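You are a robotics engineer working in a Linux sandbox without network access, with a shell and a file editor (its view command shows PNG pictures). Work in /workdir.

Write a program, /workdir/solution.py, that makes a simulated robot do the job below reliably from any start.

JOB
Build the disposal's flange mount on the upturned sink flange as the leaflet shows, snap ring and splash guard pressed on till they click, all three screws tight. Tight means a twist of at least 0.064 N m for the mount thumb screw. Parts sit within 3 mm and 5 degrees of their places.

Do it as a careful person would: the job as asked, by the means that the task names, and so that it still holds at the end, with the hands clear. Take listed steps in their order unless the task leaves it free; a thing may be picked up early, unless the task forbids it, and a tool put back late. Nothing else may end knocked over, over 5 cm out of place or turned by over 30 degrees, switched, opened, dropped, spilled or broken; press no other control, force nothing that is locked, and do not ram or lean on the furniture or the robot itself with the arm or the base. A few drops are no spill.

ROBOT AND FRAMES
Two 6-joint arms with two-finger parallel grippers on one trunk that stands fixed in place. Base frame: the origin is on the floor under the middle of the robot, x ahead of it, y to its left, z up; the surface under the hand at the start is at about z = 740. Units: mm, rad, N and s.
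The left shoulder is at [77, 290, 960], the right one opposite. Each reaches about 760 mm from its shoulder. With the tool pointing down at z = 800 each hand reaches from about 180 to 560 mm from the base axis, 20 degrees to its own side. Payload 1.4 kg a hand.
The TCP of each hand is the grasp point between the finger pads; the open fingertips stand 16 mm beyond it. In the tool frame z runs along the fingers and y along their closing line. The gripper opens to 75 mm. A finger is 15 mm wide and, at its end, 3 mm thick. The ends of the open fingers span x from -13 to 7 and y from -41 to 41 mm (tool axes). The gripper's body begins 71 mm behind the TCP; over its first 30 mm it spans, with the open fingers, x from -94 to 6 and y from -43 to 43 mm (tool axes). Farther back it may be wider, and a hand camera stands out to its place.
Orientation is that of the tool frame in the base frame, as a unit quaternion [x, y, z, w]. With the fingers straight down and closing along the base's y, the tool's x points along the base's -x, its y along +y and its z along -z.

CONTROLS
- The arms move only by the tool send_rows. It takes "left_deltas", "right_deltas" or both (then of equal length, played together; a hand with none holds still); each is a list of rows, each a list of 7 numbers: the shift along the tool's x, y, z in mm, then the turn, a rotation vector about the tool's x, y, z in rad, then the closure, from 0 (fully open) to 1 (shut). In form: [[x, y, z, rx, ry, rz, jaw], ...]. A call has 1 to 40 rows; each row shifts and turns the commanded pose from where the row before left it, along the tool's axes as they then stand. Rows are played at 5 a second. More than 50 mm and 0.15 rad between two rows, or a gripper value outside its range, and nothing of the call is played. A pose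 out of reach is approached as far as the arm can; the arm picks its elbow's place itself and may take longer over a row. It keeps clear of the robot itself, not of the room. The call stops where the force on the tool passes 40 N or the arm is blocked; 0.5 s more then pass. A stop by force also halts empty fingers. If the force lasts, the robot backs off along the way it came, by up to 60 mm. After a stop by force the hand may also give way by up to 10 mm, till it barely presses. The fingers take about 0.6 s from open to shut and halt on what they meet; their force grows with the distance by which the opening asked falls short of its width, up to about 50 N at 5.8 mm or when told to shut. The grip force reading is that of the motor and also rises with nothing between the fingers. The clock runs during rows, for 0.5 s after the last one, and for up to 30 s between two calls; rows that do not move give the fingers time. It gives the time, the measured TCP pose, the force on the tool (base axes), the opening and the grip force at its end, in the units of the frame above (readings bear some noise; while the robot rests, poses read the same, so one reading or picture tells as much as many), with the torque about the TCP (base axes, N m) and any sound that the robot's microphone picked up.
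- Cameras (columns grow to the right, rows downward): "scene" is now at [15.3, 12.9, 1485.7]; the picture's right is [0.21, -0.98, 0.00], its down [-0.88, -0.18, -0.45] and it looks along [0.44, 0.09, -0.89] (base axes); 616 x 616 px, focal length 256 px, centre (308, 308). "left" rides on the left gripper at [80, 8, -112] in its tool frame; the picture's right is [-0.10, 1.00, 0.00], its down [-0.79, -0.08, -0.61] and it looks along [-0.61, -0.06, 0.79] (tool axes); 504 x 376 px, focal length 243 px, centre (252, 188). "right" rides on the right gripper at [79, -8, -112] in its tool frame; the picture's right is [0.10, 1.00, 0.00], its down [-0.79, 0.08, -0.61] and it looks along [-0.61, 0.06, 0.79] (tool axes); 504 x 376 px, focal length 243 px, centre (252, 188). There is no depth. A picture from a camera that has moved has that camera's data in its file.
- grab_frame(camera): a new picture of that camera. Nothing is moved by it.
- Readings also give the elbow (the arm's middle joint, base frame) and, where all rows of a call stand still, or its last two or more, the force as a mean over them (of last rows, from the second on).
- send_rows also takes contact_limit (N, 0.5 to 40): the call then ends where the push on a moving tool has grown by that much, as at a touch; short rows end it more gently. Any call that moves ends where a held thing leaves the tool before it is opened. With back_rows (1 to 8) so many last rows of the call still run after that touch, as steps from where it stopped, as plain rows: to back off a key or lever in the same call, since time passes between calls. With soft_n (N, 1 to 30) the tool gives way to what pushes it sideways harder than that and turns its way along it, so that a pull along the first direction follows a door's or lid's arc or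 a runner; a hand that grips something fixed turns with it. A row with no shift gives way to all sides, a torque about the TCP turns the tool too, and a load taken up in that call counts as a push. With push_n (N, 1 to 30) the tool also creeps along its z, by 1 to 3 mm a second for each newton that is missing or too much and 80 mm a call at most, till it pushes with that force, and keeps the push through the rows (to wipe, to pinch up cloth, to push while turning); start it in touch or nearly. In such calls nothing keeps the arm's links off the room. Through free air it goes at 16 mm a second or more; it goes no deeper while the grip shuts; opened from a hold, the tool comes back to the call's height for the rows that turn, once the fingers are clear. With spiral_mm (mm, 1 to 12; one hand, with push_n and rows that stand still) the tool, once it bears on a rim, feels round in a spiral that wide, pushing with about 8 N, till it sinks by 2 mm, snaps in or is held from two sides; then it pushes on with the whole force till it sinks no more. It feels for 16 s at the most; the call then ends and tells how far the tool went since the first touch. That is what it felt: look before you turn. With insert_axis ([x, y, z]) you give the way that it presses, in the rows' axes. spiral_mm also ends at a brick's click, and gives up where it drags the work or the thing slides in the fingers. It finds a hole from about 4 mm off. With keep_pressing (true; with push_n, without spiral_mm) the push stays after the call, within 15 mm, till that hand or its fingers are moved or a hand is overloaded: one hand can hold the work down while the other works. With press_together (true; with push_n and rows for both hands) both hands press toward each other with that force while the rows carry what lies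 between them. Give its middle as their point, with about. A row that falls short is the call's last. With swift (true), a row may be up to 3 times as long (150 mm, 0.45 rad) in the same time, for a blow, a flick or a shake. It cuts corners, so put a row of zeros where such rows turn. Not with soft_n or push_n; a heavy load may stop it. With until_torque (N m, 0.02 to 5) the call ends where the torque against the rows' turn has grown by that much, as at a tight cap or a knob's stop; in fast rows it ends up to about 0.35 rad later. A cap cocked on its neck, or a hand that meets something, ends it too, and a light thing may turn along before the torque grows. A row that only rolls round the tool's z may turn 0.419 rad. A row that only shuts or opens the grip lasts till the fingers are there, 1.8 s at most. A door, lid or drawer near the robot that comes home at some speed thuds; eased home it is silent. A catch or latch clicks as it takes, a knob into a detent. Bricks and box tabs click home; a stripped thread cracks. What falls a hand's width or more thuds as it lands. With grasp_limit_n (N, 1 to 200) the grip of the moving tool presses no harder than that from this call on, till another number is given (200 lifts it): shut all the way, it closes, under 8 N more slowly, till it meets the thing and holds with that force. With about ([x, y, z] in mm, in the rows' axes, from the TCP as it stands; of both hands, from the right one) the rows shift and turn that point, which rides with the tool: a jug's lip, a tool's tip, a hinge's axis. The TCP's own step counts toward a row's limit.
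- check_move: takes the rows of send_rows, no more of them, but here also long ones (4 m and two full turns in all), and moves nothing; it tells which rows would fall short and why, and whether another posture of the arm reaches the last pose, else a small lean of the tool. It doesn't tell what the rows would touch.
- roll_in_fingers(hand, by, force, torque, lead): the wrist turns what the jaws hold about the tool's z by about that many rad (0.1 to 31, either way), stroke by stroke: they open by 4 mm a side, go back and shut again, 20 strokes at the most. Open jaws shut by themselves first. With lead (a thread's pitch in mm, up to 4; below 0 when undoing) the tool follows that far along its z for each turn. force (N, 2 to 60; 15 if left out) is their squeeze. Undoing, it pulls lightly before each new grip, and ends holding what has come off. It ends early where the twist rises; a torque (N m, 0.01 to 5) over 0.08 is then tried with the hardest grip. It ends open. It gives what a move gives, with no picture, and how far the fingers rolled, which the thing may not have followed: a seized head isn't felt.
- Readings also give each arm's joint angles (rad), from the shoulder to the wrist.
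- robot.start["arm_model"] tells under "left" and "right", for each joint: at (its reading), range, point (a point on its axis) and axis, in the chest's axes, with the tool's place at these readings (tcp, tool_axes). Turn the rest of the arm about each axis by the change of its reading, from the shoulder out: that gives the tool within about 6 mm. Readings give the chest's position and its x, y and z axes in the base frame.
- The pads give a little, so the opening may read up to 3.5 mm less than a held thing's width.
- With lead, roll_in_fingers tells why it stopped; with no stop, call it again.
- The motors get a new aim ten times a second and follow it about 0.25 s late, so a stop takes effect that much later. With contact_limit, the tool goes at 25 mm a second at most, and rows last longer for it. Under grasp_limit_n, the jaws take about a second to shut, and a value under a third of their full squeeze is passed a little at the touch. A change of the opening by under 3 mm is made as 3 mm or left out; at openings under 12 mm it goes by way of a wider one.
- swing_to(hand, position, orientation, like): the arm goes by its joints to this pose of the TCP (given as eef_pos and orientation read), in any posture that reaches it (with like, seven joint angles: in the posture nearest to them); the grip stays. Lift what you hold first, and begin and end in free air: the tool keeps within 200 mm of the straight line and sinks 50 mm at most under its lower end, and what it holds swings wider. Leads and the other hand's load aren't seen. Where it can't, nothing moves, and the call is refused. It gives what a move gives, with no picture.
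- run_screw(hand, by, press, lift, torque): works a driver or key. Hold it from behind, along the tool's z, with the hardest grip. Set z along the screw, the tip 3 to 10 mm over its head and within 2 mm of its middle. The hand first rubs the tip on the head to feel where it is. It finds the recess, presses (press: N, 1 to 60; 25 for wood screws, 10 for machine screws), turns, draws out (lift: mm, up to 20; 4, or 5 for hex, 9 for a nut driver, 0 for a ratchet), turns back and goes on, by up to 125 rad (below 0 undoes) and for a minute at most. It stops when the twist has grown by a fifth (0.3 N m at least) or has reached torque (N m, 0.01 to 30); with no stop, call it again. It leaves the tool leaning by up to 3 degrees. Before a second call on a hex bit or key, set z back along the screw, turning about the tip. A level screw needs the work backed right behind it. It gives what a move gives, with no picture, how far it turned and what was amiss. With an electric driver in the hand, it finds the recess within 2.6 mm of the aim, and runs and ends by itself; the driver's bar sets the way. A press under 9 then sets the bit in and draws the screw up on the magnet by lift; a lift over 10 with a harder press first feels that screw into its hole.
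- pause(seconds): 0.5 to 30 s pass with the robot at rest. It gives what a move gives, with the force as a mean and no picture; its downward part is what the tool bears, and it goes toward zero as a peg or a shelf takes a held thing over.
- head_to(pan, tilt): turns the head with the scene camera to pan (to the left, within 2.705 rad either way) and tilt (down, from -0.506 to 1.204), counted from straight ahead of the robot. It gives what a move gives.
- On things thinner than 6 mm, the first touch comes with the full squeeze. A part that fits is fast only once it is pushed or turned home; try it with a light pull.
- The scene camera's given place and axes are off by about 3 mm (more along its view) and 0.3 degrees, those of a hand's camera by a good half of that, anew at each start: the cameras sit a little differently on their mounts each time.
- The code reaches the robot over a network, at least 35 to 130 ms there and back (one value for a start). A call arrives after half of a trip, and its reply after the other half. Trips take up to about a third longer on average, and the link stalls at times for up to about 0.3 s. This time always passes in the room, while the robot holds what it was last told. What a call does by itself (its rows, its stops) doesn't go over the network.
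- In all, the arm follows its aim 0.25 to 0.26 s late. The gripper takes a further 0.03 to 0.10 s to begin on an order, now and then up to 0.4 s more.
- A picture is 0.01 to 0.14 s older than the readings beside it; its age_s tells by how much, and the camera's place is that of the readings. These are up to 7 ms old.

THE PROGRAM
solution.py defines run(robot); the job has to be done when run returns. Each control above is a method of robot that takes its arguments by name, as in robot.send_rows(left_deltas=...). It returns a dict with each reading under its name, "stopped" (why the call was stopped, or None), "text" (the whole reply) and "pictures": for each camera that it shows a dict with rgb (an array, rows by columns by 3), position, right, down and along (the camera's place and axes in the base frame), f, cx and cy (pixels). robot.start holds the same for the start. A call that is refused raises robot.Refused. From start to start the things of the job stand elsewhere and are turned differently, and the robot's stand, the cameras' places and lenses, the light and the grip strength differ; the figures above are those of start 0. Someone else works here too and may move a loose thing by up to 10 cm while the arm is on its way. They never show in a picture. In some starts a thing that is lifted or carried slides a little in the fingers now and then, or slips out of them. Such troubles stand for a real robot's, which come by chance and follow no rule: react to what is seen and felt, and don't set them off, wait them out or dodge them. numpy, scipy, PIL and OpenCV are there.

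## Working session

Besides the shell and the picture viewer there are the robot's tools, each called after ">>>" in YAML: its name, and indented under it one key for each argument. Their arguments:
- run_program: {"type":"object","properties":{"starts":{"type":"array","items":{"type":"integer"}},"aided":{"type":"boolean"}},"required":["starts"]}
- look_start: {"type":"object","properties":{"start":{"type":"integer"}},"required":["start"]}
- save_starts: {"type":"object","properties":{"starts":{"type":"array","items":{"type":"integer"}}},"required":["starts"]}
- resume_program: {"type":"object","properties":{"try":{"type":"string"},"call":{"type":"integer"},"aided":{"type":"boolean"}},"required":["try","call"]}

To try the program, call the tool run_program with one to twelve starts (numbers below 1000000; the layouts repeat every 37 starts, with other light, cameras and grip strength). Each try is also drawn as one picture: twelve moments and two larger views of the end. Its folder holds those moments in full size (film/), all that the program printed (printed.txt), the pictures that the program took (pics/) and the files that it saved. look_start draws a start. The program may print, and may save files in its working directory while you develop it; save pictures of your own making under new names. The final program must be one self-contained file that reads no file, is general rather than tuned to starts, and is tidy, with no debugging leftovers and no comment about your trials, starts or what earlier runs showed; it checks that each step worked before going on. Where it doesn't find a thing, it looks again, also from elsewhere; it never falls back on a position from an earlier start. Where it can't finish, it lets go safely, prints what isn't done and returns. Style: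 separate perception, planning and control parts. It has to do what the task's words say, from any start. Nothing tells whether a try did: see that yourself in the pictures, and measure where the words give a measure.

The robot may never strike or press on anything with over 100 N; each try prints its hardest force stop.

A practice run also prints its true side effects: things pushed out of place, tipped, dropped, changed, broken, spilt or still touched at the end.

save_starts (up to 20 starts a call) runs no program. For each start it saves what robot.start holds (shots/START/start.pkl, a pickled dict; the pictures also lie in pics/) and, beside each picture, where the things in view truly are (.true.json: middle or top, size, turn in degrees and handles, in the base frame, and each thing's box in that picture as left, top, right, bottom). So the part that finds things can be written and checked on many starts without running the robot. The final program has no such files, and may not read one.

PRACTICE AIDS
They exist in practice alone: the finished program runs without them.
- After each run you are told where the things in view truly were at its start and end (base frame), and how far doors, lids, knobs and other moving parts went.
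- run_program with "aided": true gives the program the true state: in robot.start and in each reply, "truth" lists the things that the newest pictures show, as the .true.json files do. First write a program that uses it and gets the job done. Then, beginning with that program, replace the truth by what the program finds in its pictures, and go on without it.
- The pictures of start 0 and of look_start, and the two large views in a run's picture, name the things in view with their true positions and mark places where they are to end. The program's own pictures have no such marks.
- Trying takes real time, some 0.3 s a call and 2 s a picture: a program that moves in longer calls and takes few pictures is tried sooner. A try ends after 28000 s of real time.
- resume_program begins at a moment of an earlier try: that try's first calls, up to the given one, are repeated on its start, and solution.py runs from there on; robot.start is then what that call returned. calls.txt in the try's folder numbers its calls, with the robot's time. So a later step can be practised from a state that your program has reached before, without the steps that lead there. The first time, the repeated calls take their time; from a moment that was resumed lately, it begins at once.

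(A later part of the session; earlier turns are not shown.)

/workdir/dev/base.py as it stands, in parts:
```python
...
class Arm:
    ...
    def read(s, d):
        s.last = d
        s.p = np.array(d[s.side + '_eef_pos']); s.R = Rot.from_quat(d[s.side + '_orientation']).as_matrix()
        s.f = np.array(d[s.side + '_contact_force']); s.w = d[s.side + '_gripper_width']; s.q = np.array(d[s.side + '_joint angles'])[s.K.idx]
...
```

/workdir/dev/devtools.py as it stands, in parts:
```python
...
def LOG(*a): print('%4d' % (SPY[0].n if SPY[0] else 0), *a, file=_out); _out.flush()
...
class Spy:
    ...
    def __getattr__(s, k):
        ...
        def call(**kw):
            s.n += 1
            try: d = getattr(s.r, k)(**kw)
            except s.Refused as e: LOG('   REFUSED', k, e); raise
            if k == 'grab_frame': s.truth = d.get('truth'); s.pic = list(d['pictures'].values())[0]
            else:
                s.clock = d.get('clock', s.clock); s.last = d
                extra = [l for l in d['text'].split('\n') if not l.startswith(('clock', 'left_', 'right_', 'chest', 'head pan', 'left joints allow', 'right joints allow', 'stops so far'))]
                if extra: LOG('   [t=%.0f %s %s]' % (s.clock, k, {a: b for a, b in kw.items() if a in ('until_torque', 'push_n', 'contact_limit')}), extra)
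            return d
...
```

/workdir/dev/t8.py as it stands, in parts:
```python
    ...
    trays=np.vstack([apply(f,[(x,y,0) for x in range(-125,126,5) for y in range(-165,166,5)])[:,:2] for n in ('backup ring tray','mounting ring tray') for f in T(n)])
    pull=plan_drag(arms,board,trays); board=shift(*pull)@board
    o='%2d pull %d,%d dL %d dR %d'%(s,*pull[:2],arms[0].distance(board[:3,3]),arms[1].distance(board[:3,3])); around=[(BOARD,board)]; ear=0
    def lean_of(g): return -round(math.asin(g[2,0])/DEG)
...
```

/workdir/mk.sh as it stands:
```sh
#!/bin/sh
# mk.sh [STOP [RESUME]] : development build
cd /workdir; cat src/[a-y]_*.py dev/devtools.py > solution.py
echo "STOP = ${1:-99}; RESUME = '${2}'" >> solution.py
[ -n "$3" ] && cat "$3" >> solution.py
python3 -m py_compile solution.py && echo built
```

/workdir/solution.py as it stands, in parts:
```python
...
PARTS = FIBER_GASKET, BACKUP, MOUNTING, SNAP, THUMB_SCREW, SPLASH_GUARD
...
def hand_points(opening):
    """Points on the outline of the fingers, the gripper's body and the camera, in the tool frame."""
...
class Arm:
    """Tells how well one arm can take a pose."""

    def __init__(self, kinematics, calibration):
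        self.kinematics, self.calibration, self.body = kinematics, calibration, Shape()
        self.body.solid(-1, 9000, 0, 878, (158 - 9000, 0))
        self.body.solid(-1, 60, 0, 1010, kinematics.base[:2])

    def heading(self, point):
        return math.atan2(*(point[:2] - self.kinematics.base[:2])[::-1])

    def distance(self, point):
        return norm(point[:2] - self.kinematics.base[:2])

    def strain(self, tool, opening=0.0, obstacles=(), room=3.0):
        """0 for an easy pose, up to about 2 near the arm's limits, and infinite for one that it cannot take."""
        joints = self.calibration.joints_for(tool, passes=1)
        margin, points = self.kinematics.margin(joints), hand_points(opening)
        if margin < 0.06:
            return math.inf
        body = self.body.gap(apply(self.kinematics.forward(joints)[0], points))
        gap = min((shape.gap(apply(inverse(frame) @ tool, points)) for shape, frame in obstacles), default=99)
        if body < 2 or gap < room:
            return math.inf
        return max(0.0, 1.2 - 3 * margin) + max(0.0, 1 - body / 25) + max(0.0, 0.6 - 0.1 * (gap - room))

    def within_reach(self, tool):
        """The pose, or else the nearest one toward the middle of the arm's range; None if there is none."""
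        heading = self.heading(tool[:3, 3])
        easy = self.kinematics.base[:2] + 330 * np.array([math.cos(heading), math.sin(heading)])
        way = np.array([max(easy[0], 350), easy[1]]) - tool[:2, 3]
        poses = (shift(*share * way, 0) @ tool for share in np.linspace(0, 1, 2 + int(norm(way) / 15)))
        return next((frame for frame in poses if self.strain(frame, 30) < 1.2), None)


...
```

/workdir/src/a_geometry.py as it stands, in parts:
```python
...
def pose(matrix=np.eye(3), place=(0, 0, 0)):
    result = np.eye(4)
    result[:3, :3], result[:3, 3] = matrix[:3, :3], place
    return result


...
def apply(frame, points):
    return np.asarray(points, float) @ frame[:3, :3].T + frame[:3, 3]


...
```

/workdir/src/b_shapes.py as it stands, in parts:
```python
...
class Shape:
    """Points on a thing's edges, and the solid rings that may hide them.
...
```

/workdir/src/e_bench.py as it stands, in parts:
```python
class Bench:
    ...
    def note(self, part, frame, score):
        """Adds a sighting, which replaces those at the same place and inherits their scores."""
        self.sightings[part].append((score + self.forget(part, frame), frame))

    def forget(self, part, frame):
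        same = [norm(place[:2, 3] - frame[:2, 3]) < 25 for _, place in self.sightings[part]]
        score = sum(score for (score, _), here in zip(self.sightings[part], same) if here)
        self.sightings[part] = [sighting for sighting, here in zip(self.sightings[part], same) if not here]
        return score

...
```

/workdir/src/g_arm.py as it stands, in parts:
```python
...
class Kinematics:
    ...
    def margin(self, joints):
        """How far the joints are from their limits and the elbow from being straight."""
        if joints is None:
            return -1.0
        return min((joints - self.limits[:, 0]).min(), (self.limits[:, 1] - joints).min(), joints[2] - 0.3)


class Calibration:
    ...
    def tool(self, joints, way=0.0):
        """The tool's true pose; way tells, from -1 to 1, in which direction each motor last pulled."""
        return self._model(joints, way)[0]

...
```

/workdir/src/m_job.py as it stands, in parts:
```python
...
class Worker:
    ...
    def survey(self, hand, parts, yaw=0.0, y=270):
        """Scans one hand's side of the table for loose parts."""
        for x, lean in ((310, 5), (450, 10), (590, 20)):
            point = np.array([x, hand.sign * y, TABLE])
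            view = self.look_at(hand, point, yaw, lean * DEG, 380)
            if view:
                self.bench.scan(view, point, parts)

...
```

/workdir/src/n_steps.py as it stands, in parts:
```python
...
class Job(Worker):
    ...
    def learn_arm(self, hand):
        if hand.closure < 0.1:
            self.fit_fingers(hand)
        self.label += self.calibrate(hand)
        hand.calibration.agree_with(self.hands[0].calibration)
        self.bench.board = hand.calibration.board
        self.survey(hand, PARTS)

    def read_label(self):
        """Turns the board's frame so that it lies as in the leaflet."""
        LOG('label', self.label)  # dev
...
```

View /workdir/start0/pics/000_scene.png

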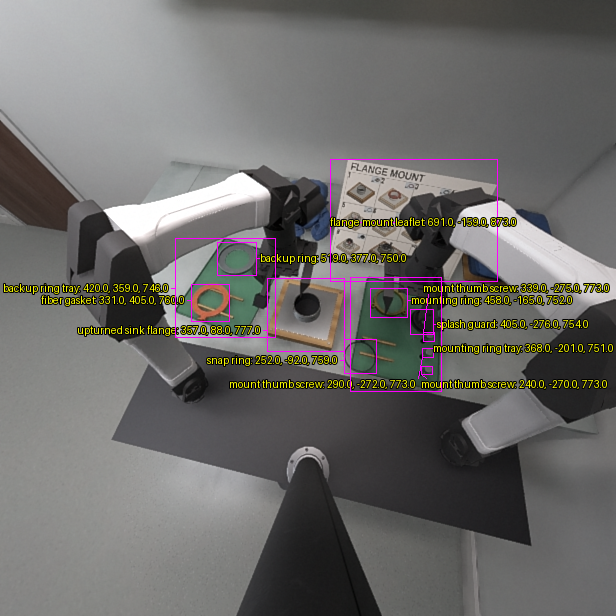

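```bash
cd /workdir; python3 - <<'E'
import re
def sub(f,a,b,n=1):
    s=open(f).read(); assert s.count(a)>=1,(f,a); open(f,'w').write(s.replace(a,b) if n==0 else s.replace(a,b,n))
sub('src/e_bench.py',"""        self.sightings[part].append((score + self.forget(part, frame), frame))
""","""        score += self.forget(part, frame)
        self.sightings[part].append((score, frame))
""")
sub('src/h_plan.py','''    """Tells how well one arm can take a pose."""

    def __init__(self, kinematics, calibration):
        self.kinematics, self.calibration, self.body = kinematics, calibration, Shape()
''','''    """Tells how well one arm can take a pose.

    Cupboards may hang beside the work, so the wrist keeps within a span that is about as wide as the trays lie.
    """

    def __init__(self, kinematics, calibration):
        self.kinematics, self.calibration, self.body, self.span = kinematics, calibration, Shape(), 345.0
''')
sub('src/h_plan.py','''        margin, points = self.kinematics.margin(joints), hand_points(opening)
        if margin < 0.06:
            return math.inf
''','''        margin, points = self.kinematics.margin(joints), hand_points(opening)
        outside = abs(apply(tool, self.kinematics.wrist)[1]) - self.span
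        if margin < 0.06 or outside > 40:
            return math.inf
''')
sub('src/h_plan.py','''        return max(0.0, 1.2 - 3 * margin) + max(0.0, 1 - body / 25) + max(0.0, 0.6 - 0.1 * (gap - room))
''','''        return sum(max(0.0, cost) for cost in (1.2 - 3 * margin, 1 - body / 25, 0.6 - 0.1 * (gap - room), outside / 15))
''')
sub('src/h_plan.py','''    def heading(self, point):''','''    def work_over(self, trays):
        if len(trays):
            self.span = max(self.span, np.percentile(trays[:, 1] * np.sign(self.kinematics.base[1]), 99) + 20)

    def heading(self, point):''')
sub('src/h_plan.py','''        way = np.array([max(easy[0], 350), easy[1]]) - tool[:2, 3]
''','''        way = np.array([max(easy[0], 350), np.clip(easy[1], -220, 220)]) - tool[:2, 3]
''')
sub('src/n_steps.py','''        self.survey(hand, PARTS)
''','''        self.survey(hand, PARTS)
        hand.arm.work_over(self.bench.trays)
        LOG('   span', hand.arm.span)  # dev
''')
sub('dev/devtools.py',"'stops so far'))]","'stops so far', 'hardest press of base'))]")
sub('dev/t8.py',"    pull=plan_drag","    for a in arms: a.work_over(trays)\n    pull=plan_drag")
sub('dev/t8.py',"o='%2d pull","o='%d '%arms[1].span+'%2d pull")
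E
./mk.sh; (python3 dev/t8.py 0 > /tmp/a.txt &  python3 dev/t8.py 1 > /tmp/b.txt; wait); cat /tmp/a.txt /tmp/b.txt | sort -k2 -n
```

```text
built
345  0 pull 0,0 dL 364 dR 488 | fib 0.0 l0 | bac 0.2 l0 | mou 0.2 l0 | sna 2.1 l0 y135 sw11 pr5 | scr 0.3 l0 n27 | scr 0.1 l10 n27 | scr 0.9 l20 n27 sw3 | spl 0.1 l0 t3
371  1 pull -32,-11 dL 453 dR 544 | fib 1.4 l10 y45 sw10 | bac 0.2 l0 | mou 0.7 l20 | sna 2.7 l20 y-150 sw11 pr3 | scr 2.5 l35 n27 | scr 0.5 l20 n27 | scr 0.9 l20 n21 sw3 | spl 0.6 l20 t3
394  2 pull -37,-13 dL 413 dR 508 | fib 0.1 l10 | bac 0.2 l0 | mou 0.4 l10 | sna 2.3 l-10 y-30 sw11 pr4 | scr 0.9 l20 n27 | scr 0.5 l20 n27 | scr 0.1 l10 n27 sw3 | spl 0.4 l10 t2
389  3 pull 0,0 dL 402 dR 445 | fib 1.3 l0 y-59 sw11 | bac 0.2 l0 | mou 0.2 l0 | sna 1.4 l0 y29 sw11 pr4 | scr 0.0 l0 n27 | scr 0.5 l20 n27 | scr 0.0 l0 n27 sw3 | spl 0.0 l0 t3
380  4 pull 0,0 dL 338 dR 481 | fib 0.6 l0 | bac 0.2 l0 | mou 0.2 l0 | sna 1.3 l20 pr5 | scr 0.1 l10 n27 | scr 0.1 l10 n27 | scr 0.5 l20 n27 sw3 | spl 0.1 l0 t2
453  5 pull -70,-25 dL 500 dR 437 | fib 1.4 l10 y-59 sw11 | bac 0.2 l0 | mou 0.2 l0 | sna 1.6 l0 y-59 sw11 pr1 | scr 0.4 l10 n27 | scr 0.1 l10 n27 | scr 0.0 l0 n27 sw2 | spl 0.0 l0 t2
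357  6 pull -43,-24 dL 428 dR 508 | fib 0.1 l10 | bac 0.2 l0 | mou 0.4 l10 | sna 1.3 l10 pr4 | scr 1.2 l27 n27 | scr 0.5 l20 n27 | scr 0.1 l10 n27 sw3 | spl 0.4 l10 t2
391  7 pull 0,0 dL 410 dR 450 | fib 2.1 l0 y29 sw11 | bac 0.2 l0 | mou 0.2 l0 | sna 1.5 l0 y-45 sw11 pr4 | scr 0.5 l20 n27 | scr 0.1 l10 n27 | scr 0.0 l0 n27 sw3 | spl 0.0 l0 t3
346  8 pull -82,-47 dL 426 dR 507 | fib 6.7 l-10 y-14 sw11 | bac 0.2 l0 | mou 0.4 l10 | sna 1.5 l27 pr4 | scr 1.2 l27 n27 | scr 0.1 l10 n27 | scr 0.5 l20 n27 sw3 | spl 0.4 l10 t2
352  9 pull 0,0 dL 420 dR 527 | fib 1.5 l0 y29 sw11 | bac 0.2 l0 | mou 0.7 l0 | sna 2.1 l0 y-59 sw11 pr4 | scr 1.9 l27 n27 | scr 0.5 l20 n27 | scr 0.3 l10 n27 sw3 | spl 0.6 l20 t3
367 10 pull -90,0 dL 446 dR 552 | fib 0.1 l10 | bac 0.8 l20 | mou 0.8 l20 | sna 2.3 l20 y-75 sw11 pr4 | scr 2.5 l35 n27 | scr 2.0 l27 n27 | scr 0.5 l20 n27 sw3 | spl 0.6 l20 t3
421 11 pull 0,0 dL 445 dR 491 | fib 0.0 l0 | bac 0.2 l0 | mou 0.3 l0 | sna 1.6 l0 y45 sw11 pr4 | scr 0.1 l10 n27 | scr 1.0 l20 n27 | scr 0.2 l10 n27 sw3 | spl 0.2 l10 t2
429 12 pull -47,27 dL 438 dR 497 | fib 0.1 l10 | bac 0.2 l0 | mou 0.3 l0 | sna 0.4 l10 pr4 | scr 0.8 l20 n27 | scr 0.5 l20 n27 | scr 0.1 l10 n27 sw3 | spl 0.3 l10 t3
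410 13 pull -73,42 dL 452 dR 543 | fib 0.1 l10 | bac 0.3 l0 | mou 0.7 l20 | sna 2.4 l20 y-90 sw11 pr4 | scr 2.5 l35 n27 | scr 1.2 l27 n27 | scr 0.4 l10 n27 sw3 | spl 0.6 l20 t3
398 14 pull -60,0 dL 438 dR 509 | fib 0.1 l10 | bac 0.2 l0 | mou 0.4 l10 | sna 1.8 l0 y-30 sw11 pr4 | scr 1.2 l20 n27 | scr 0.5 l20 n27 | scr 0.1 l10 n27 sw3 | spl 0.4 l10 t3
361 15 pull 0,0 dL 421 dR 530 | fib 1.3 l0 y59 sw10 | bac 0.2 l0 | mou 0.7 l20 | sna 2.8 l0 y135 sw11 pr5 | scr 0.4 l10 n27 | scr 0.5 l20 n27 | scr 2.5 l35 n27 sw3 | spl 0.6 l20 t3
455 16 pull 0,0 dL 427 dR 393 | fib 1.3 l0 y-59 sw11 | bac 0.2 l0 | mou 0.2 l0 | sna 0.3 l0 pr5 | scr 0.0 l0 n27 | scr 0.1 l10 n27 | scr 0.0 l0 n27 sw3 | spl 0.0 l0 t2
426 17 pull -34,19 dL 437 dR 466 | fib 2.1 l0 y29 sw11 | bac 0.2 l0 | mou 0.2 l0 | sna 1.5 l0 y-45 sw11 pr4 | scr 0.5 l20 n27 | scr 0.2 l10 n27 | scr 0.0 l0 n27 sw3 | spl 0.1 l0 t2
349 18 pull 0,0 dL 363 dR 497 | fib NONE | bac 0.2 l0 | mou 0.3 l10 | sna 0.4 l10 pr4 | scr 0.5 l20 n27 | scr 0.5 l20 n27 | scr 0.1 l0 n27 sw3 | spl 0.3 l10 t3
460 19 pull -51,-18 dL 505 dR 437 | fib 0.1 l10 | bac 0.2 l0 | mou 0.2 l0 | sna 2.0 l10 y-105 sw11 pr2 | scr 0.0 l0 n27 | scr 0.0 l0 n27 | scr 0.5 l10 n27 sw3 | spl 0.0 l0 t2
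345 20 pull 0,0 dL 396 dR 497 | fib 1.2 l0 y-14 sw11 | bac 0.2 l0 | mou 0.3 l0 | sna 2.1 l0 y-120 sw11 pr4 | scr 0.9 l20 n27 | scr 0.1 l10 n27 | scr 0.5 l20 n27 sw3 | spl 0.3 l10 t3
417 21 pull 0,0 dL 441 dR 478 | fib 0.0 l0 | bac 0.2 l0 | mou 0.2 l0 | sna 0.4 l10 pr4 | scr 0.1 l10 n27 | scr 0.5 l20 n27 | scr 0.1 l10 n27 sw3 | spl 0.1 l0 t2
385 22 pull -25,-14 dL 429 dR 509 | fib 1.4 l0 | bac 0.2 l0 | mou 0.4 l0 | sna 2.0 l10 y-75 sw11 pr4 | scr 1.2 l27 n27 | scr 0.1 l10 n27 | scr 0.5 l20 n27 sw3 | spl 0.4 l10 t3
345 23 pull 0,0 dL 418 dR 529 | fib 1.5 l10 y75 sw10 | bac 0.2 l0 | mou 0.7 l20 | sna 1.2 l10 pr4 | scr 1.6 l27 n27 | scr 0.5 l20 n27 | scr 0.2 l10 n27 sw3 | spl 0.6 l20 t3
360 24 pull 0,0 dL 439 dR 546 | fib 0.1 l10 | bac 0.2 l0 | mou 0.7 l20 | sna 0.8 l20 pr4 | scr 2.5 l35 n27 | scr 1.2 l27 n27 | scr 0.4 l10 n27 sw3 | spl 0.6 l20 t3
374 25 pull 0,0 dL 398 dR 521 | fib 0.0 l0 | bac 0.2 l0 | mou 0.5 l0 | sna 2.4 l0 y119 sw11 pr5 | scr 0.2 l10 n27 | scr 0.5 l20 n27 | scr 1.4 l27 n27 sw3 | spl 0.6 l20 t3
346 26 pull 0,0 dL 384 dR 520 | fib 0.0 l0 | bac 0.2 l0 | mou 0.6 l10 | sna 0.7 l10 pr4 | scr 1.2 l27 n27 | scr 1.1 l20 n27 | scr 0.1 l10 n27 sw3 | spl 0.6 l20 t3
381 27 pull 0,0 dL 410 dR 526 | fib 0.1 l10 | bac 0.2 l0 | mou 0.7 l10 | sna 0.8 l20 pr4 | scr 1.2 l27 n27 | scr 0.8 l20 n27 | scr 0.1 l10 n27 sw3 | spl 0.6 l20 t4
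345 28 pull -51,-29 dL 423 dR 509 | fib 0.1 l10 | bac 0.2 l0 | mou 0.4 l10 | sna 1.5 l10 pr4 | scr 1.2 l27 n27 | scr 0.5 l20 n27 | scr 0.1 l10 n27 sw3 | spl 0.4 l10 t3
347 29 pull 0,0 dL 340 dR 456 | fib 0.5 l0 | bac 0.2 l0 | mou 0.2 l0 | sna 2.2 l-10 pr5 | scr 0.1 l0 n27 | scr 0.0 l0 n27 | scr 0.5 l20 n27 sw3 | spl 0.0 l0 t3
345 30 pull 0,0 dL 379 dR 504 | fib 0.0 l0 | bac 0.2 l0 | mou 0.3 l0 | sna 0.8 l20 pr4 | scr 1.2 l27 n27 | scr 0.1 l10 n27 | scr 0.5 l20 n27 sw3 | spl 0.3 l0 t3
362 31 pull -47,-27 dL 429 dR 509 | fib 0.0 l0 | bac 0.2 l0 | mou 0.4 l0 | sna NONE | scr 0.1 l10 n27 | scr 0.5 l20 n27 | scr 1.2 l27 n27 sw3 | spl 0.4 l0 t3
391 32 pull -38,22 dL 437 dR 504 | fib 1.7 l0 y-120 sw11 | bac 0.2 l0 | mou 0.4 l10 | sna 0.5 l10 pr4 | scr 1.0 l20 n27 | scr 0.5 l20 n27 | scr 0.1 l10 n27 sw3 | spl 0.4 l10 t3
359 33 pull 0,0 dL 388 dR 488 | fib 0.0 l0 | bac 0.2 l0 | mou 0.2 l0 | sna 2.4 l-10 y59 sw11 pr4 | scr 0.1 l10 n27 | scr 0.5 l20 n27 | scr 0.5 l10 n27 sw3 | spl 0.2 l10 t3
368 34 pull -38,22 dL 435 dR 500 | fib 1.7 l0 y-120 sw11 | bac 0.2 l0 | mou 0.3 l10 | sna 0.4 l10 pr4 | scr 0.6 l20 n27 | scr 0.5 l20 n27 | scr 0.1 l10 n27 sw3 | spl 0.3 l10 t3
345 35 pull 0,0 dL 381 dR 487 | fib 1.5 l10 y29 sw11 | bac 0.2 l0 | mou 0.2 l0 | sna 0.4 l10 pr4 | scr 0.5 l20 n27 | scr 0.5 l10 n27 | scr 0.1 l10 n27 sw3 | spl 0.2 l10 t3
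432 36 pull 0,0 dL 419 dR 464 | fib 0.0 l0 | bac 0.2 l0 | mou 0.2 l0 | sna 1.5 l10 pr4 | scr 0.0 l0 n27 | scr 0.5 l20 n27 | scr 0.1 l10 n27 sw3 | spl 0.0 l0 t3
```

>>> run_program:
  starts: [0,1,5,7]
  aided: true

```text
start 0: the program ran to its end; ended at 778 s after 549 calls; force stops 0; side effects: none; picture: runs/038_start0/film.png
truly, at the start (base frame, mm): upturned sink flange middle [357.0, 88.0, 777.0], turned 88.0 degrees; fiber gasket middle [331.0, 405.0, 760.0], turned -179.0 degrees; backup ring middle [519.0, 377.0, 750.0], turned 134.0 degrees; mounting ring middle [458.0, -165.0, 752.0], turned -93.0 degrees; snap ring middle [252.0, -92.0, 759.0], turned -2.0 degrees; mount thumb screw middle [240.0, -270.0, 773.0], turned -93.0 degrees; mount thumb screw middle [290.0, -272.0, 773.0], turned -93.0 degrees; mount thumb screw middle [339.0, -275.0, 773.0], turned -93.0 degrees; splash guard middle [405.0, -276.0, 754.0], turned -93.0 degrees; mounting ring tray middle [368.0, -201.0, 751.0], turned -93.0 degrees; backup ring tray middle [420.0, 359.0, 746.0], turned -99.0 degrees; flange mount leaflet middle [691.0, -159.0, 873.0], turned -94.0 degrees
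truly, at the end (base frame, mm): upturned sink flange middle [357.0, 88.0, 777.0], turned 88.0 degrees; fiber gasket middle [358.0, 96.0, 782.0], turned 88.0 degrees; backup ring middle [357.0, 87.0, 783.0], turned 46.0 degrees; mounting ring middle [360.0, 83.0, 788.0], turned -153.0 degrees; snap ring middle [357.0, 89.0, 804.0], turned 91.0 degrees; mount thumb screw middle [240.0, -270.0, 773.0], turned -93.0 degrees; mount thumb screw middle [289.0, -272.0, 773.0], turned -94.0 degrees; mount thumb screw middle [339.0, -275.0, 773.0], turned -93.0 degrees; splash guard middle [405.0, -276.0, 754.0], turned -93.0 degrees; backup ring tray middle [421.0, 359.0, 746.0], turned -99.0 degrees; mounting ring tray middle [368.0, -201.0, 751.0], turned -93.0 degrees
Stopped: the thumb screw would not go on. Not done: put in screw 1; tighten screw 1; put in screw 2; tighten screw 2; put in screw 3; tighten screw 3; turn the mounting ring; put on the splash guard; press the splash guard home

start 1: the program ran to its end; ended at 594 s after 412 calls; force stops 0; side effects: none; picture: runs/038_start1/film.png
truly, at the start (base frame, mm): upturned sink flange middle [487.0, 87.0, 777.0], turned -18.0 degrees; fiber gasket middle [428.0, 448.0, 760.0], turned 65.0 degrees; backup ring middle [593.0, 361.0, 750.0], turned -93.0 degrees; mounting ring middle [619.0, -180.0, 752.0], turned -85.0 degrees; snap ring middle [381.0, -192.0, 759.0], turned 139.0 degrees; mount thumb screw middle [415.0, -312.0, 773.0], turned -85.0 degrees; mount thumb screw middle [465.0, -308.0, 773.0], turned -85.0 degrees; mount thumb screw middle [515.0, -304.0, 773.0], turned -85.0 degrees; splash guard middle [579.0, -297.0, 754.0], turned -85.0 degrees; mounting ring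 tray middle [534.0, -227.0, 751.0], turned -85.0 degrees; backup ring tray middle [518.0, 365.0, 746.0], turned -93.0 degrees
truly, at the end (base frame, mm): upturned sink flange middle [461.0, 97.0, 777.0], turned -17.0 degrees; fiber gasket middle [468.0, 94.0, 782.0], turned -18.0 degrees; backup ring middle [461.0, 97.0, 783.0], turned -165.0 degrees; mounting ring middle [613.0, -181.0, 752.0], turned -85.0 degrees; snap ring middle [381.0, -192.0, 759.0], turned 139.0 degrees; mount thumb screw middle [415.0, -312.0, 773.0], turned -85.0 degrees; mount thumb screw middle [465.0, -308.0, 773.0], turned -85.0 degrees; mount thumb screw middle [515.0, -304.0, 773.0], turned -85.0 degrees; splash guard middle [579.0, -297.0, 754.0], turned -85.0 degrees; backup ring tray middle [518.0, 365.0, 746.0], turned -93.0 degrees; mounting ring tray middle [534.0, -227.0, 751.0], turned -85.0 degrees
Stopped: the sink flange is not in view. Not done: put on the mounting ring; put on the snap ring; turn the snap ring; press the snap ring home; put in screw 1; tighten screw 1; put in screw 2; tighten screw 2; put in screw 3; tighten screw 3; turn the mounting ring; put on the splash guard; press the splash guard home

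start 5: the program ran to its end; ended at 1166 s after 798 calls; force stops 0; side effects: none; picture: runs/038_start5/film.png
truly, at the start (base frame, mm): upturned sink flange middle [489.0, -24.0, 777.0], turned -83.0 degrees; fiber gasket middle [387.0, 193.0, 759.0], turned -73.0 degrees; backup ring middle [585.0, 311.0, 750.0], turned 108.0 degrees; mounting ring middle [578.0, -277.0, 752.0], turned -95.0 degrees; snap ring middle [332.0, -276.0, 759.0], turned 143.0 degrees; mount thumb screw middle [356.0, -373.0, 773.0], turned -95.0 degrees; mount thumb screw middle [405.0, -377.0, 773.0], turned -95.0 degrees; mount thumb screw middle [455.0, -381.0, 773.0], turned -95.0 degrees; splash guard middle [520.0, -385.0, 754.0], turned -95.0 degrees; mounting ring tray middle [487.0, -309.0, 751.0], turned -95.0 degrees; backup ring tray middle [528.0, 267.0, 746.0], turned -85.0 degrees
truly, at the end (base frame, mm): upturned sink flange middle [418.0, -49.0, 777.0], turned -82.0 degrees; fiber gasket middle [419.0, -58.0, 782.0], turned -85.0 degrees; backup ring middle [418.0, -49.0, 783.0], turned 91.0 degrees; mounting ring middle [423.0, -53.0, 788.0], turned -126.0 degrees; snap ring middle [418.0, -50.0, 804.0], turned -92.0 degrees; mount thumb screw middle [366.0, -73.0, 807.0], turned -115.0 degrees; mount thumb screw middle [387.0, -3.0, 791.0], turned -16.0 degrees; mount thumb screw middle [455.0, -381.0, 773.0], turned -95.0 degrees; splash guard middle [520.0, -385.0, 754.0], turned -95.0 degrees; mounting ring tray middle [487.0, -309.0, 751.0], turned -95.0 degrees; backup ring tray middle [528.0, 267.0, 746.0], turned -85.0 degrees
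Stopped: the thumb screw does not sit in its place. Not done: put in screw 2; tighten screw 2; put in screw 3; tighten screw 3; turn the mounting ring; put on the splash guard; press the splash guard home

start 7: the program ran to its end; ended at 184 s after 103 calls; force stops 0; side effects: none; picture: runs/038_start7/film.png
truly, at the start (base frame, mm): upturned sink flange middle [368.0, 29.0, 777.0], turned -78.0 degrees; fiber gasket middle [227.0, 335.0, 760.0], turned 81.0 degrees; backup ring middle [439.0, 296.0, 750.0], turned -92.0 degrees; mounting ring middle [462.0, -207.0, 752.0], turned -89.0 degrees; snap ring middle [329.0, -178.0, 756.0], turned 177.0 degrees; mount thumb screw middle [252.0, -327.0, 773.0], turned -89.0 degrees; mount thumb screw middle [302.0, -326.0, 773.0], turned -89.0 degrees; mount thumb screw middle [352.0, -324.0, 773.0], turned -89.0 degrees; splash guard middle [416.0, -321.0, 754.0], turned -89.0 degrees; backup ring tray middle [364.0, 298.0, 746.0], turned -92.0 degrees; mounting ring tray middle [375.0, -249.0, 751.0], turned -89.0 degrees
truly, at the end (base frame, mm): upturned sink flange middle [368.0, 29.0, 777.0], turned -78.0 degrees; fiber gasket middle [227.0, 335.0, 760.0], turned 81.0 degrees; backup ring middle [439.0, 296.0, 750.0], turned -92.0 degrees; mounting ring middle [462.0, -207.0, 752.0], turned -89.0 degrees; snap ring middle [329.0, -178.0, 756.0], turned 177.0 degrees; mount thumb screw middle [252.0, -327.0, 773.0], turned -89.0 degrees; mount thumb screw middle [302.0, -326.0, 773.0], turned -89.0 degrees; mount thumb screw middle [352.0, -324.0, 773.0], turned -89.0 degrees; splash guard middle [416.0, -321.0, 754.0], turned -89.0 degrees; backup ring tray middle [364.0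, 298.0, 746.0], turned -92.0 degrees; mounting ring tray middle [375.0, -249.0, 751.0], turned -89.0 degrees
Stopped: the left hand was stopped on its way. Not done: put on the fiber gasket; turn the fiber gasket; put on the backup ring; put on the mounting ring; put on the snap ring; turn the snap ring; press the snap ring home; put in screw 1; tighten screw 1; put in screw 2; tighten screw 2; put in screw 3; tighten screw 3; turn the mounting ring; put on the splash guard; press the splash guard home
```

```bash
cd /workdir; cut -c1-260 runs/038_start7/out.txt | sed -n '/CHECKPOINT put on the fiber/,$p' | head -70
```

```text
  44 CHECKPOINT put on the fiber gasket t=91
  44    pull [0. 0. 0.]
  46    [t=100 send_rows {}] ["left hand out of reach, approached as far as the arm can: row 7 (row 7: the arm would meet the robot's body; short by 10.0 mm and 0.035 rad)"]
  47 TROUBLE the left hand was stopped on its way travel
  49       board sup 0.90 merit 0.90 [371.8 29.4 738.4 | yaw -77.2 tilt -0.1,0.1] TRUE (368 29 740 y-78 t0)
  49    pull [0. 0. 0.]
  51       found fiber gasket sup 0.86 merit 0.83 [226.0 328.1 756.3 | yaw 0.0 tilt -2.1,0.9] TRUE (226 327 752 y81 t1)
  64    [t=126 send_rows {}] ["left hand out of reach, approached as far as the arm can: row 7 (row 7: the arm would meet the robot's body; short by 9.0 mm and 0.035 rad)"]
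  65 TROUBLE the left hand was stopped on its way travel
  67       board sup 0.90 merit 0.90 [372.3 29.7 738.3 | yaw -77.0 tilt -0.1,0.1] TRUE (368 29 740 y-78 t0)
  67    pull [0. 0. 0.]
  69       found fiber gasket sup 0.86 merit 0.82 [225.9 327.9 757.1 | yaw -0.0 tilt -1.4,1.0] TRUE (226 327 752 y81 t1)
  82    [t=153 send_rows {}] ["left hand out of reach, approached as far as the arm can: row 7 (row 7: the arm would meet the robot's body; short by 10.0 mm and 0.035 rad)"]
  83 TROUBLE the left hand was stopped on its way travel
  85       board sup 0.90 merit 0.90 [372.4 29.2 738.8 | yaw -77.1 tilt -0.3,0.1] TRUE (368 29 740 y-78 t0)
  85    pull [0. 0. 0.]
  87       found fiber gasket sup 0.86 merit 0.82 [226.2 327.8 756.3 | yaw -0.0 tilt -1.7,1.0] TRUE (226 327 752 y81 t1)
 100    [t=180 send_rows {}] ["left hand out of reach, approached as far as the arm can: row 7 (row 7: the arm would meet the robot's body; short by 11.0 mm and 0.035 rad)"]
 101 TROUBLE the left hand was stopped on its way travel
 103 END t=184
```

```bash
cd /workdir; cut -c1-200 runs/038_start0/out.txt | sed -n '/CHECKPOINT put on the fiber/,/CHECKPOINT put in screw 1/p' | grep -v "  board sup" | head -230
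```

```text
  44 CHECKPOINT put on the fiber gasket t=92
  44    pull [0. 0. 0.]
  47       found fiber gasket sup 0.83 merit 0.83 [355.3 406.8 755.6 | yaw 0.0 tilt 0.2,0.4] TRUE (339 405 752 y-179 t0)
  47       profile 181 peak 0.94 rival 0.00
  47    plan left 0.0 [74.3 -1.0 21.0 | yaw -90.0 tilt -0.0,0.0]
  52       refit fiber gasket sup 0.83 first 0.83 share 0.97 [357.5 409.0 753.9 | yaw -178.6 tilt -0.1,-0.1] TRUE (339 405 752 y-179 t0)
  54       refit fiber gasket sup 0.81 first 0.81 share 0.91 [357.1 409.1 753.0 | yaw -178.6 tilt -0.1,0.0] TRUE (339 405 752 y-179 t0)
  56       settle 0 miss [-1.72 -1.66 -2.26] f [-0.6  1.1  0.2] sag [-1.12 -6.47 -1.92  1.01 -0.09 -0.44]
  58       settle 1 miss [-0.59 -0.2   0.33] f [0.7 0.1 1.3] sag [-0.22 -7.16 -0.53 -1.83  1.08  2.11]
  59       refit fiber gasket sup 0.75 first 0.75 share 0.85 [356.7 410.0 752.7 | yaw -178.3 tilt -0.2,0.1] TRUE (339 405 752 y-179 t0)
  59    before grip miss [ 0.84  0.28 -0.84]
  60    gripped 2.0
  63       held fiber gasket open 2.0 sup 0.57 slid [-0.48 -0.75  1.32  0.36  0.39  1.16] 
  63    goal [0.0 0.0 0.0 | yaw 0.0 tilt 0.0,0.0] 0.0
  67       held fiber gasket open 2.0 sup 0.58 slid [-0.26  0.63 -1.5  -0.68 -1.47 -0.22] TRUE (-0 2 104 y0 t1)
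  69       settle 0 miss [-0.89  1.39 -0.16] f [ 0.3 -0.2  0.1] sag [ 2.99  1.04 -3.26  1.07  2.27  6.15]
  71       settle 1 miss [-0.89  0.09 -0.9 ] f [-0.3  0.5  0.8] sag [ 2.78 -0.36 -2.91  0.17  2.39  6.83]
  73       settle 2 miss [-0.01 -0.13  0.29] f [ 0.6  0.7 -0.2] sag [ 2.6  -0.21 -2.64 -0.48  2.1   5.96]
  74       held fiber gasket open 2.0 sup 0.56 slid [ 0.02 -0.31  1.82  0.23  1.17 -0.34] TRUE (-0 0 77 y0 t1)
  74    over [0.0 0.6 76.9 | yaw 0.3 tilt 0.4,-0.9] f [ 0.6  0.7 -0.2]
  76       held fiber gasket open 2.0 sup 0.81 slid [ 0.07  0.12 -0.28 -0.   -0.16 -0.14] TRUE (-0 0 66 y0 t0)
  76    over [0.1 0.1 66.7 | yaw 0.3 tilt 0.7,0.1] f [-0.2  0.6 -0.5]
  78       held fiber gasket open 2.0 sup 0.86 slid [-0.22 -0.28 -0.12 -0.6   0.59 -0.05] TRUE (-1 -1 35 y0 t1)
  78    over [-0.6 -0.5 35.5 | yaw 0.5 tilt -1.0,-1.0] f [0.3 0.1 0.9]
  82       mounted fiber gasket sup 0.79 share 0.44 [-1.0 -0.9 33.4 | yaw 0.4 tilt -0.8,-0.6] TRUE (0 -1 34 y0 t0)
  82 CHECKPOINT turn the fiber gasket t=143
  89       profile 1 peak 0.65 rival 0.00
  89    turn fiber gasket [-0.4 -0.1 34.0 | yaw 1.0 tilt 0.0,0.0] noted [0.0 0.0 34.0 | yaw 0.0 tilt 0.0,0.0] TRUE (0 -1 34 y0 t0)
  89 CHECKPOINT put on the backup ring t=150
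  89    pull [0. 0. 0.]
  91       found backup ring sup 0.84 merit 0.84 [537.0 377.3 745.9 | yaw -0.0 tilt -0.5,0.0] TRUE (519 377 744 y134 t0)
  91    plan left 0.22999999999999798 [-57.2 34.2 20.5 | yaw 60.0 tilt -0.0,-0.0]
  96       refit backup ring sup 0.87 first 0.87 share 0.89 [537.8 379.4 744.9 | yaw -0.0 tilt -0.6,-0.3] TRUE (519 377 744 y134 t0)
  98       refit backup ring sup 0.86 first 0.86 share 0.84 [537.4 379.1 744.6 | yaw -0.0 tilt -0.5,-0.3] TRUE (519 377 744 y134 t0)
 100       settle 0 miss [-0.85 -1.02  0.49] f [-0.1  0.   0.1] sag [-0.89 -0.52  1.95 -5.72  1.21  2.09]
 102       settle 1 miss [-0.76  0.52 -0.54] f [-1.7 -0.1  0.8] sag [-0.26 -0.72  1.26 -5.69  0.73  1.65]
 103       refit backup ring sup 0.86 first 0.86 share 0.78 [537.2 380.3 744.2 | yaw -0.0 tilt -0.6,-0.2] TRUE (519 377 744 y134 t0)
 103    before grip miss [0.81 0.14 0.01]
 104    gripped 1.5
 107       held backup ring open 1.5 sup 0.89 slid [-5.49  0.53  0.86 -1.07 -0.05 -0.11] 
 107    goal [0.0 0.0 0.0 | yaw 180.0 tilt 0.0,0.0] 0.0034457202496783745
 111       held backup ring open 1.5 sup 0.87 slid [-0.27 -0.38  0.68  0.16 -0.22 -0.01] TRUE (-0 2 101 y-42 t1)
 113       settle 0 miss [-0.48  2.85 -3.49] f [-0.5  0.2 -1. ] sag [ 1.1  -3.68 -4.17  3.27 -7.05  3.02]
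 115       settle 1 miss [-0.14  0.23 -1.01] f [-0.2 -0.3 -1. ] sag [ 0.29 -5.2  -3.11  2.3  -9.3   2.24]
 116       held backup ring open 1.5 sup 0.81 slid [ 0.07  0.27 -0.23 -0.08  0.09 -0.01] TRUE (0 0 77 y-41 t0)
 116    over [-0.8 -0.5 78.0 | yaw 0.2 tilt -0.5,-0.3] f [-0.2 -0.3 -1. ]
 118       held backup ring open 1.5 sup 0.83 slid [ 0.03 -0.26  0.26  0.04 -0.08  0.03] TRUE (0 0 64 y-42 t1)
 118    over [-0.2 -0.5 64.8 | yaw -0.1 tilt 0.0,-0.3] f [-1.8  0.8 -1.1]
 120       held backup ring open 1.5 sup 0.70 slid [-0.05 -0.88  2.07  1.11  1.11  0.  ] TRUE (-1 -0 38 y-42 t1)
 120    over [1.3 -0.7 36.3 | yaw 0.0 tilt 0.0,1.5] f [ 0.1 -0.5 -0.7]
 124       mounted backup ring sup 0.70 share 0.56 [-0.2 0.4 37.5 | yaw -180.0 tilt 0.1,0.2] TRUE (-1 -0 37 y-42 t0)
 124 CHECKPOINT put on the mounting ring t=192
 124    pull [0. 0. 0.]
 128       found mounting ring sup 0.81 merit 0.79 [473.0 -167.7 744.3 | yaw 0.0 tilt -0.4,0.1] TRUE (452 -165 744 y-93 t0)
 128       profile 28 peak 1.09 rival 0.00
 128    plan right 0.4127388975162077 [1.0 -46.6 23.0 | yaw -0.0 tilt -0.0,0.0]
 133       refit mounting ring sup 0.74 first 0.74 share 0.92 [472.5 -168.0 746.2 | yaw 28.0 tilt 0.4,0.5] TRUE (452 -165 744 y-93 t0)
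 135       refit mounting ring sup 0.73 first 0.73 share 0.86 [472.4 -168.0 745.3 | yaw 28.0 tilt 0.2,0.5] TRUE (452 -165 744 y-93 t0)
 137       settle 0 miss [-2.64 -2.33 -1.21] f [-1.5 -0.8  0.4] sag [ 2.36  0.83 -7.14 -0.54 -1.52 -0.69]
 139       settle 1 miss [ 1.61 -0.05  2.36] f [ 1.3 -0.5  0.4] sag [ 2.96  3.37 -6.96 -0.09 -0.89  1.05]
 141       settle 2 miss [1.61 1.29 1.16] f [-0.1  0.5  1.3] sag [ 2.22  3.37 -4.97 -0.39 -1.09  1.19]
 142       refit mounting ring sup 0.69 first 0.69 share 0.83 [472.5 -167.9 744.5 | yaw 28.0 tilt 0.4,0.4] TRUE (452 -165 744 y-93 t0)
 142    before grip miss [-1.92  0.33 -2.03]
 144       settle 0 miss [-0.26  0.44  0.03] f [ 0.  -0.2  0.6] sag [ 1.4   3.92 -5.95  0.12 -1.52 -1.21]
 145       refit mounting ring sup 0.68 first 0.68 share 0.83 [472.6 -167.7 744.5 | yaw 27.9 tilt 0.4,0.4] TRUE (452 -165 744 y-93 t0)
 145    before grip miss [0.14 0.38 0.  ]
 146    gripped 6.5
 149       held mounting ring open 6.5 sup 0.68 slid [-3.95  0.37  0.89 -0.78 -0.6   2.64] 
 149    goal [0.0 0.0 0.0 | yaw -120.0 tilt 0.0,0.0] 0.23020988215651034
 153       held mounting ring open 6.5 sup 0.70 slid [ 0.19 -0.96 -0.84  1.43  0.4   0.27] TRUE (-3 2 100 y119 t3)
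 155       settle 0 miss [-0.82 -5.06 -3.6 ] f [-0.5  0.5  0.8] sag [ 1.55 -2.05 -4.48 -6.25 -7.29 -0.34]
 157       settle 1 miss [-0.66 -2.02 -4.31] f [ 0.   1.  -0.7] sag [ 1.91 -3.81 -8.49 -3.45 -8.29 -0.23]
 159       settle 2 miss [-1.4  -2.29 -4.17] f [-0.8 -0.5 -1.4] sag [  1.9   -5.66 -10.25  -3.61  -9.08  -0.46]
 161       settle 3 miss [ 0.04 -1.72 -0.08] f [ 0.1  0.1 -1.5] sag [  2.4   -6.99  -7.4   -7.98 -10.12   0.49]
 163       settle 4 miss [-0.96 -1.11 -0.58] f [ 0.8 -0.6 -1. ] sag [ 2.64 -6.1  -9.73 -7.   -9.93  2.46]
 164       held mounting ring open 6.5 sup 0.72 slid [-0.02  0.2   0.18 -0.13 -0.11 -0.11] TRUE (-1 1 77 y120 t0)
 164    over [-0.4 -1.1 77.6 | yaw 0.4 tilt -0.8,-0.1] f [ 0.8 -0.6 -1. ]
 166       settle 0 miss [-0.03 -0.95 -1.53] f [ 0.5 -0.3 -2.2] sag [  3.95 -11.06  -5.29 -12.    -8.75   0.96]
 168       settle 1 miss [-0.03  0.47  0.58] f [-0.4 -0.5 -1.8] sag [ 3.3  -9.33 -7.37 -9.24 -9.95  2.37]
 169       held mounting ring open 6.5 sup 0.71 slid [-0.02 -0.03  0.07  0.05  0.05  0.02] TRUE (-0 0 79 y120 t0)
 169    over [-0.4 0.4 79.0 | yaw 0.3 tilt -0.2,-0.2] f [-0.4 -0.5 -1.8]
 171       held mounting ring open 6.5 sup 0.71 slid [ 0.03  0.07  0.45 -0.96  0.06 -0.19] TRUE (-0 1 67 y120 t0)
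 171    over [-0.9 0.0 67.2 | yaw 0.5 tilt 0.4,-0.7] f [-1.9 -1.3 -2.3]
 175       mounted mounting ring sup 0.77 share 0.43 [0.7 0.3 40.4 | yaw -120.0 tilt -0.1,0.9] TRUE (1 0 40 y120 t0)
 175 CHECKPOINT put on the snap ring t=256
 175    pull [0. 0. 0.]
 179       found snap ring sup 0.91 merit 0.91 [270.7 -96.9 752.4 | yaw 0.0 tilt 0.0,0.8] TRUE (251 -92 752 y-2 t1)
 179       profile 356 peak 0.24 rival 0.00
 181       found snap ring sup 0.79 merit 0.79 [271.1 -97.0 752.4 | yaw -0.0 tilt -0.1,0.9] TRUE (251 -92 752 y-2 t1)
 181       profile 356 peak 0.24 rival 0.01
 183       found snap ring sup 0.64 merit 0.64 [271.2 -95.7 752.1 | yaw -0.0 tilt -0.6,0.8] TRUE (251 -92 752 y-2 t1)
 183       profile 356 peak 0.42 rival 0.01
 183    plan right 3.1278670127919628 [46.6 3.8 22.6 | yaw 90.0 tilt 0.0,9.9]
 188       refit snap ring sup 0.81 first 0.81 share 0.89 [269.7 -96.3 752.0 | yaw -4.0 tilt 0.1,1.4] TRUE (251 -92 752 y-2 t1)
 190       refit snap ring sup 0.82 first 0.82 share 0.85 [270.1 -96.4 752.2 | yaw -4.0 tilt -0.1,1.4] TRUE (251 -92 752 y-2 t1)
 192       settle 0 miss [-0.82 -1.84  1.44] f [0.3 1.  1.2] sag [ 2.09  6.5  -6.37 -0.82  1.48  1.03]
 194       settle 1 miss [ 0.9  -0.48 -0.21] f [0.9 0.5 0.5] sag [ 2.92  5.48 -5.39 -1.43  0.58  2.36]
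 196       settle 2 miss [-0.4  -0.89 -0.01] f [-0.4 -0.6  1. ] sag [ 3.26  6.91 -7.82 -0.03  1.06  4.17]
 197       refit snap ring sup 0.82 first 0.82 share 0.82 [269.7 -96.2 752.5 | yaw -4.0 tilt -0.2,1.4] TRUE (251 -92 752 y-2 t1)
 197    before grip miss [ 1.01 -0.08  0.54]
 198    gripped 3.0
 201       held snap ring open 3.0 sup 0.75 slid [-2.08 -0.3  -0.41 -0.64 -0.85 -0.24] 
 201    goal [0.0 0.0 0.0 | yaw 135.0 tilt 0.0,0.0] 2.0783344528146577
 205       held snap ring open 3.0 sup 0.78 slid [-0.16 -0.06  0.37  0.15  0.34  0.03] TRUE (-1 -1 102 y135 t1)
 207       settle 0 miss [ 0.3  -1.87  0.03] f [-0.3 -0.8  0.6] sag [ 3.54  0.47 -0.91 -2.72  1.65  4.35]
 209       settle 1 miss [ 0.67 -0.89 -0.52] f [0.8 0.2 1. ] sag [ 4.51 -0.34 -0.27 -3.69  1.68  3.81]
 211       settle 2 miss [-0.36 -0.61  0.04] f [ 0.  -0.1  0.7] sag [ 4.63 -0.43  0.2  -4.85  1.11  5.76]
 213       settle 3 miss [0.33 0.16 0.19] f [ 0.3  0.3 -0.2] sag [ 5.14 -0.67  0.48 -4.75  2.24  5.6 ]
 214       held snap ring open 3.0 sup 0.90 slid [ 0.18 -0.18  0.21 -0.3  -0.47 -0.05] TRUE (-1 -2 78 y135 t0)
 214    over [-0.3 1.6 78.3 | yaw -0.2 tilt 0.4,-0.5] f [ 0.3  0.3 -0.2]
 216       settle 0 miss [-0.92 -1.24 -2.07] f [-1.2 -0.9  0.1] sag [ 3.63 -0.95 -3.68 -3.62 -1.9   2.16]
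 218       settle 1 miss [0.53 1.13 0.78] f [-0.2 -0.2  0.1] sag [ 3.76 -1.72 -1.53 -3.75 -0.99  3.6 ]
 220       settle 2 miss [0.34 0.95 1.8 ] f [ 0.5 -0.1  0.3] sag [ 4.03 -0.87 -1.25 -3.42  0.55  3.32]
 222       settle 3 miss [ 0.32 -0.05  0.29] f [0.2 0.4 0.5] sag [ 4.05 -0.2  -2.07 -2.53  0.32  2.28]
 223       held snap ring open 3.0 sup 0.86 slid [-0.12  0.   -0.06  0.05  0.28  0.03] TRUE (-0 -1 78 y135 t1)
 223    over [-0.1 0.3 78.5 | yaw -0.2 tilt 0.2,0.2] f [0.2 0.4 0.5]
 225       held snap ring open 3.0 sup 0.74 slid [-0.11  0.18 -0.34  0.2  -0.27  0.02] TRUE (-0 0 68 y135 t1)
 225    over [0.4 -0.1 68.1 | yaw -0.1 tilt -0.4,-0.4] f [-2.  -1.   0.5]
 229       mounted snap ring sup 0.81 share 0.33 [0.3 -0.3 56.6 | yaw 135.0 tilt 0.4,-0.1] TRUE (-0 0 58 y135 t0)
 229 CHECKPOINT turn the snap ring t=333
 233       profile 39 peak 0.06 rival 0.03
 235       profile 39 peak 0.06 rival 0.03
 237       profile 325 peak 0.13 rival 0.10
 239       profile 325 peak 0.13 rival 0.09
 241       profile 133 peak 0.14 rival 0.13
 256       profile 301 peak 0.14 rival 0.01
 258       profile 6 peak 0.15 rival 0.14
 260       profile 6 peak 0.15 rival 0.14
 262       profile 6 peak 0.15 rival 0.14
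 264       profile 5 peak 0.43 rival 0.20
 264    turn snap ring [0.6 -0.2 58.0 | yaw 5.0 tilt 0.0,0.0] noted [0.0 0.0 58.0 | yaw 0.0 tilt 0.0,0.0] TRUE (0 -0 58 y3 t0)
 278       profile 302 peak 0.15 rival 0.00
 280       profile 302 peak 0.15 rival 0.14
 282       profile 302 peak 0.15 rival 0.14
 284       profile 302 peak 0.15 rival 0.14
 286       profile 5 peak 0.43 rival 0.19
 286    turn snap ring [0.5 -0.2 58.0 | yaw 5.0 tilt 0.0,0.0] noted [0.6 -0.2 58.0 | yaw 0.0 tilt 0.0,0.0] TRUE (0 -0 58 y3 t0)
 300       profile 304 peak 0.13 rival 0.01
 302       profile 8 peak 0.13 rival 0.13
 304       profile 8 peak 0.13 rival 0.13
 306       profile 8 peak 0.13 rival 0.13
 308       profile 5 peak 0.41 rival 0.16
 308    turn snap ring [0.5 -0.2 58.0 | yaw 5.0 tilt 0.0,0.0] noted [0.5 -0.2 58.0 | yaw 0.0 tilt 0.0,0.0] TRUE (0 -0 58 y3 t0)
 322       profile 301 peak 0.16 rival 0.04
 324       profile 301 peak 0.16 rival 0.15
 326       profile 301 peak 0.16 rival 0.15
 328       profile 301 peak 0.16 rival 0.15
 330       profile 4 peak 0.44 rival 0.16
 330    turn snap ring [0.5 -0.2 58.0 | yaw 4.0 tilt 0.0,0.0] noted [0.5 -0.2 58.0 | yaw 0.0 tilt 0.0,0.0] TRUE (0 -0 58 y3 t0)
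 330 CHECKPOINT press the snap ring home t=511
 337       settle 0 miss [-0.16  1.89  0.09] f [1.  0.5 0.1] sag [ 2.61 -2.1   4.14 -8.17 -2.16  1.85]
 339       settle 1 miss [-0.3   0.28  0.41] f [0.5 1.1 0.6] sag [ 3.27 -1.37  3.63 -8.1  -1.22  4.58]
 343    tips [17.44 -3.84 62.82]
 344       press 6 [-1.   1.1  9.7] lead 17
 345       press 8 [ 0.3  0.  10.5] lead 22
 346       press 10 [-1.5  1.9 11.3] lead 27
 347       press 12 [-0.6  0.5 12.3] lead 32
 348       press 14 [-1.5  0.  13.6] lead 37
 349       press 16 [-1.8  0.  15.5] lead 41
 350       press 18 [-0.9  1.  18.1] lead 46
 351    [t=538 send_rows {}] ['heard: snap']
 351       press 20 [-1.5  0.7 19.2] lead 51
 354       mounted snap ring sup 0.76 share 0.39 [-0.5 0.3 59.0 | yaw 4.0 tilt -0.6,0.2] TRUE (0 -0 56 y3 t0)
 354 CHECKPOINT put in screw 1 t=541
```

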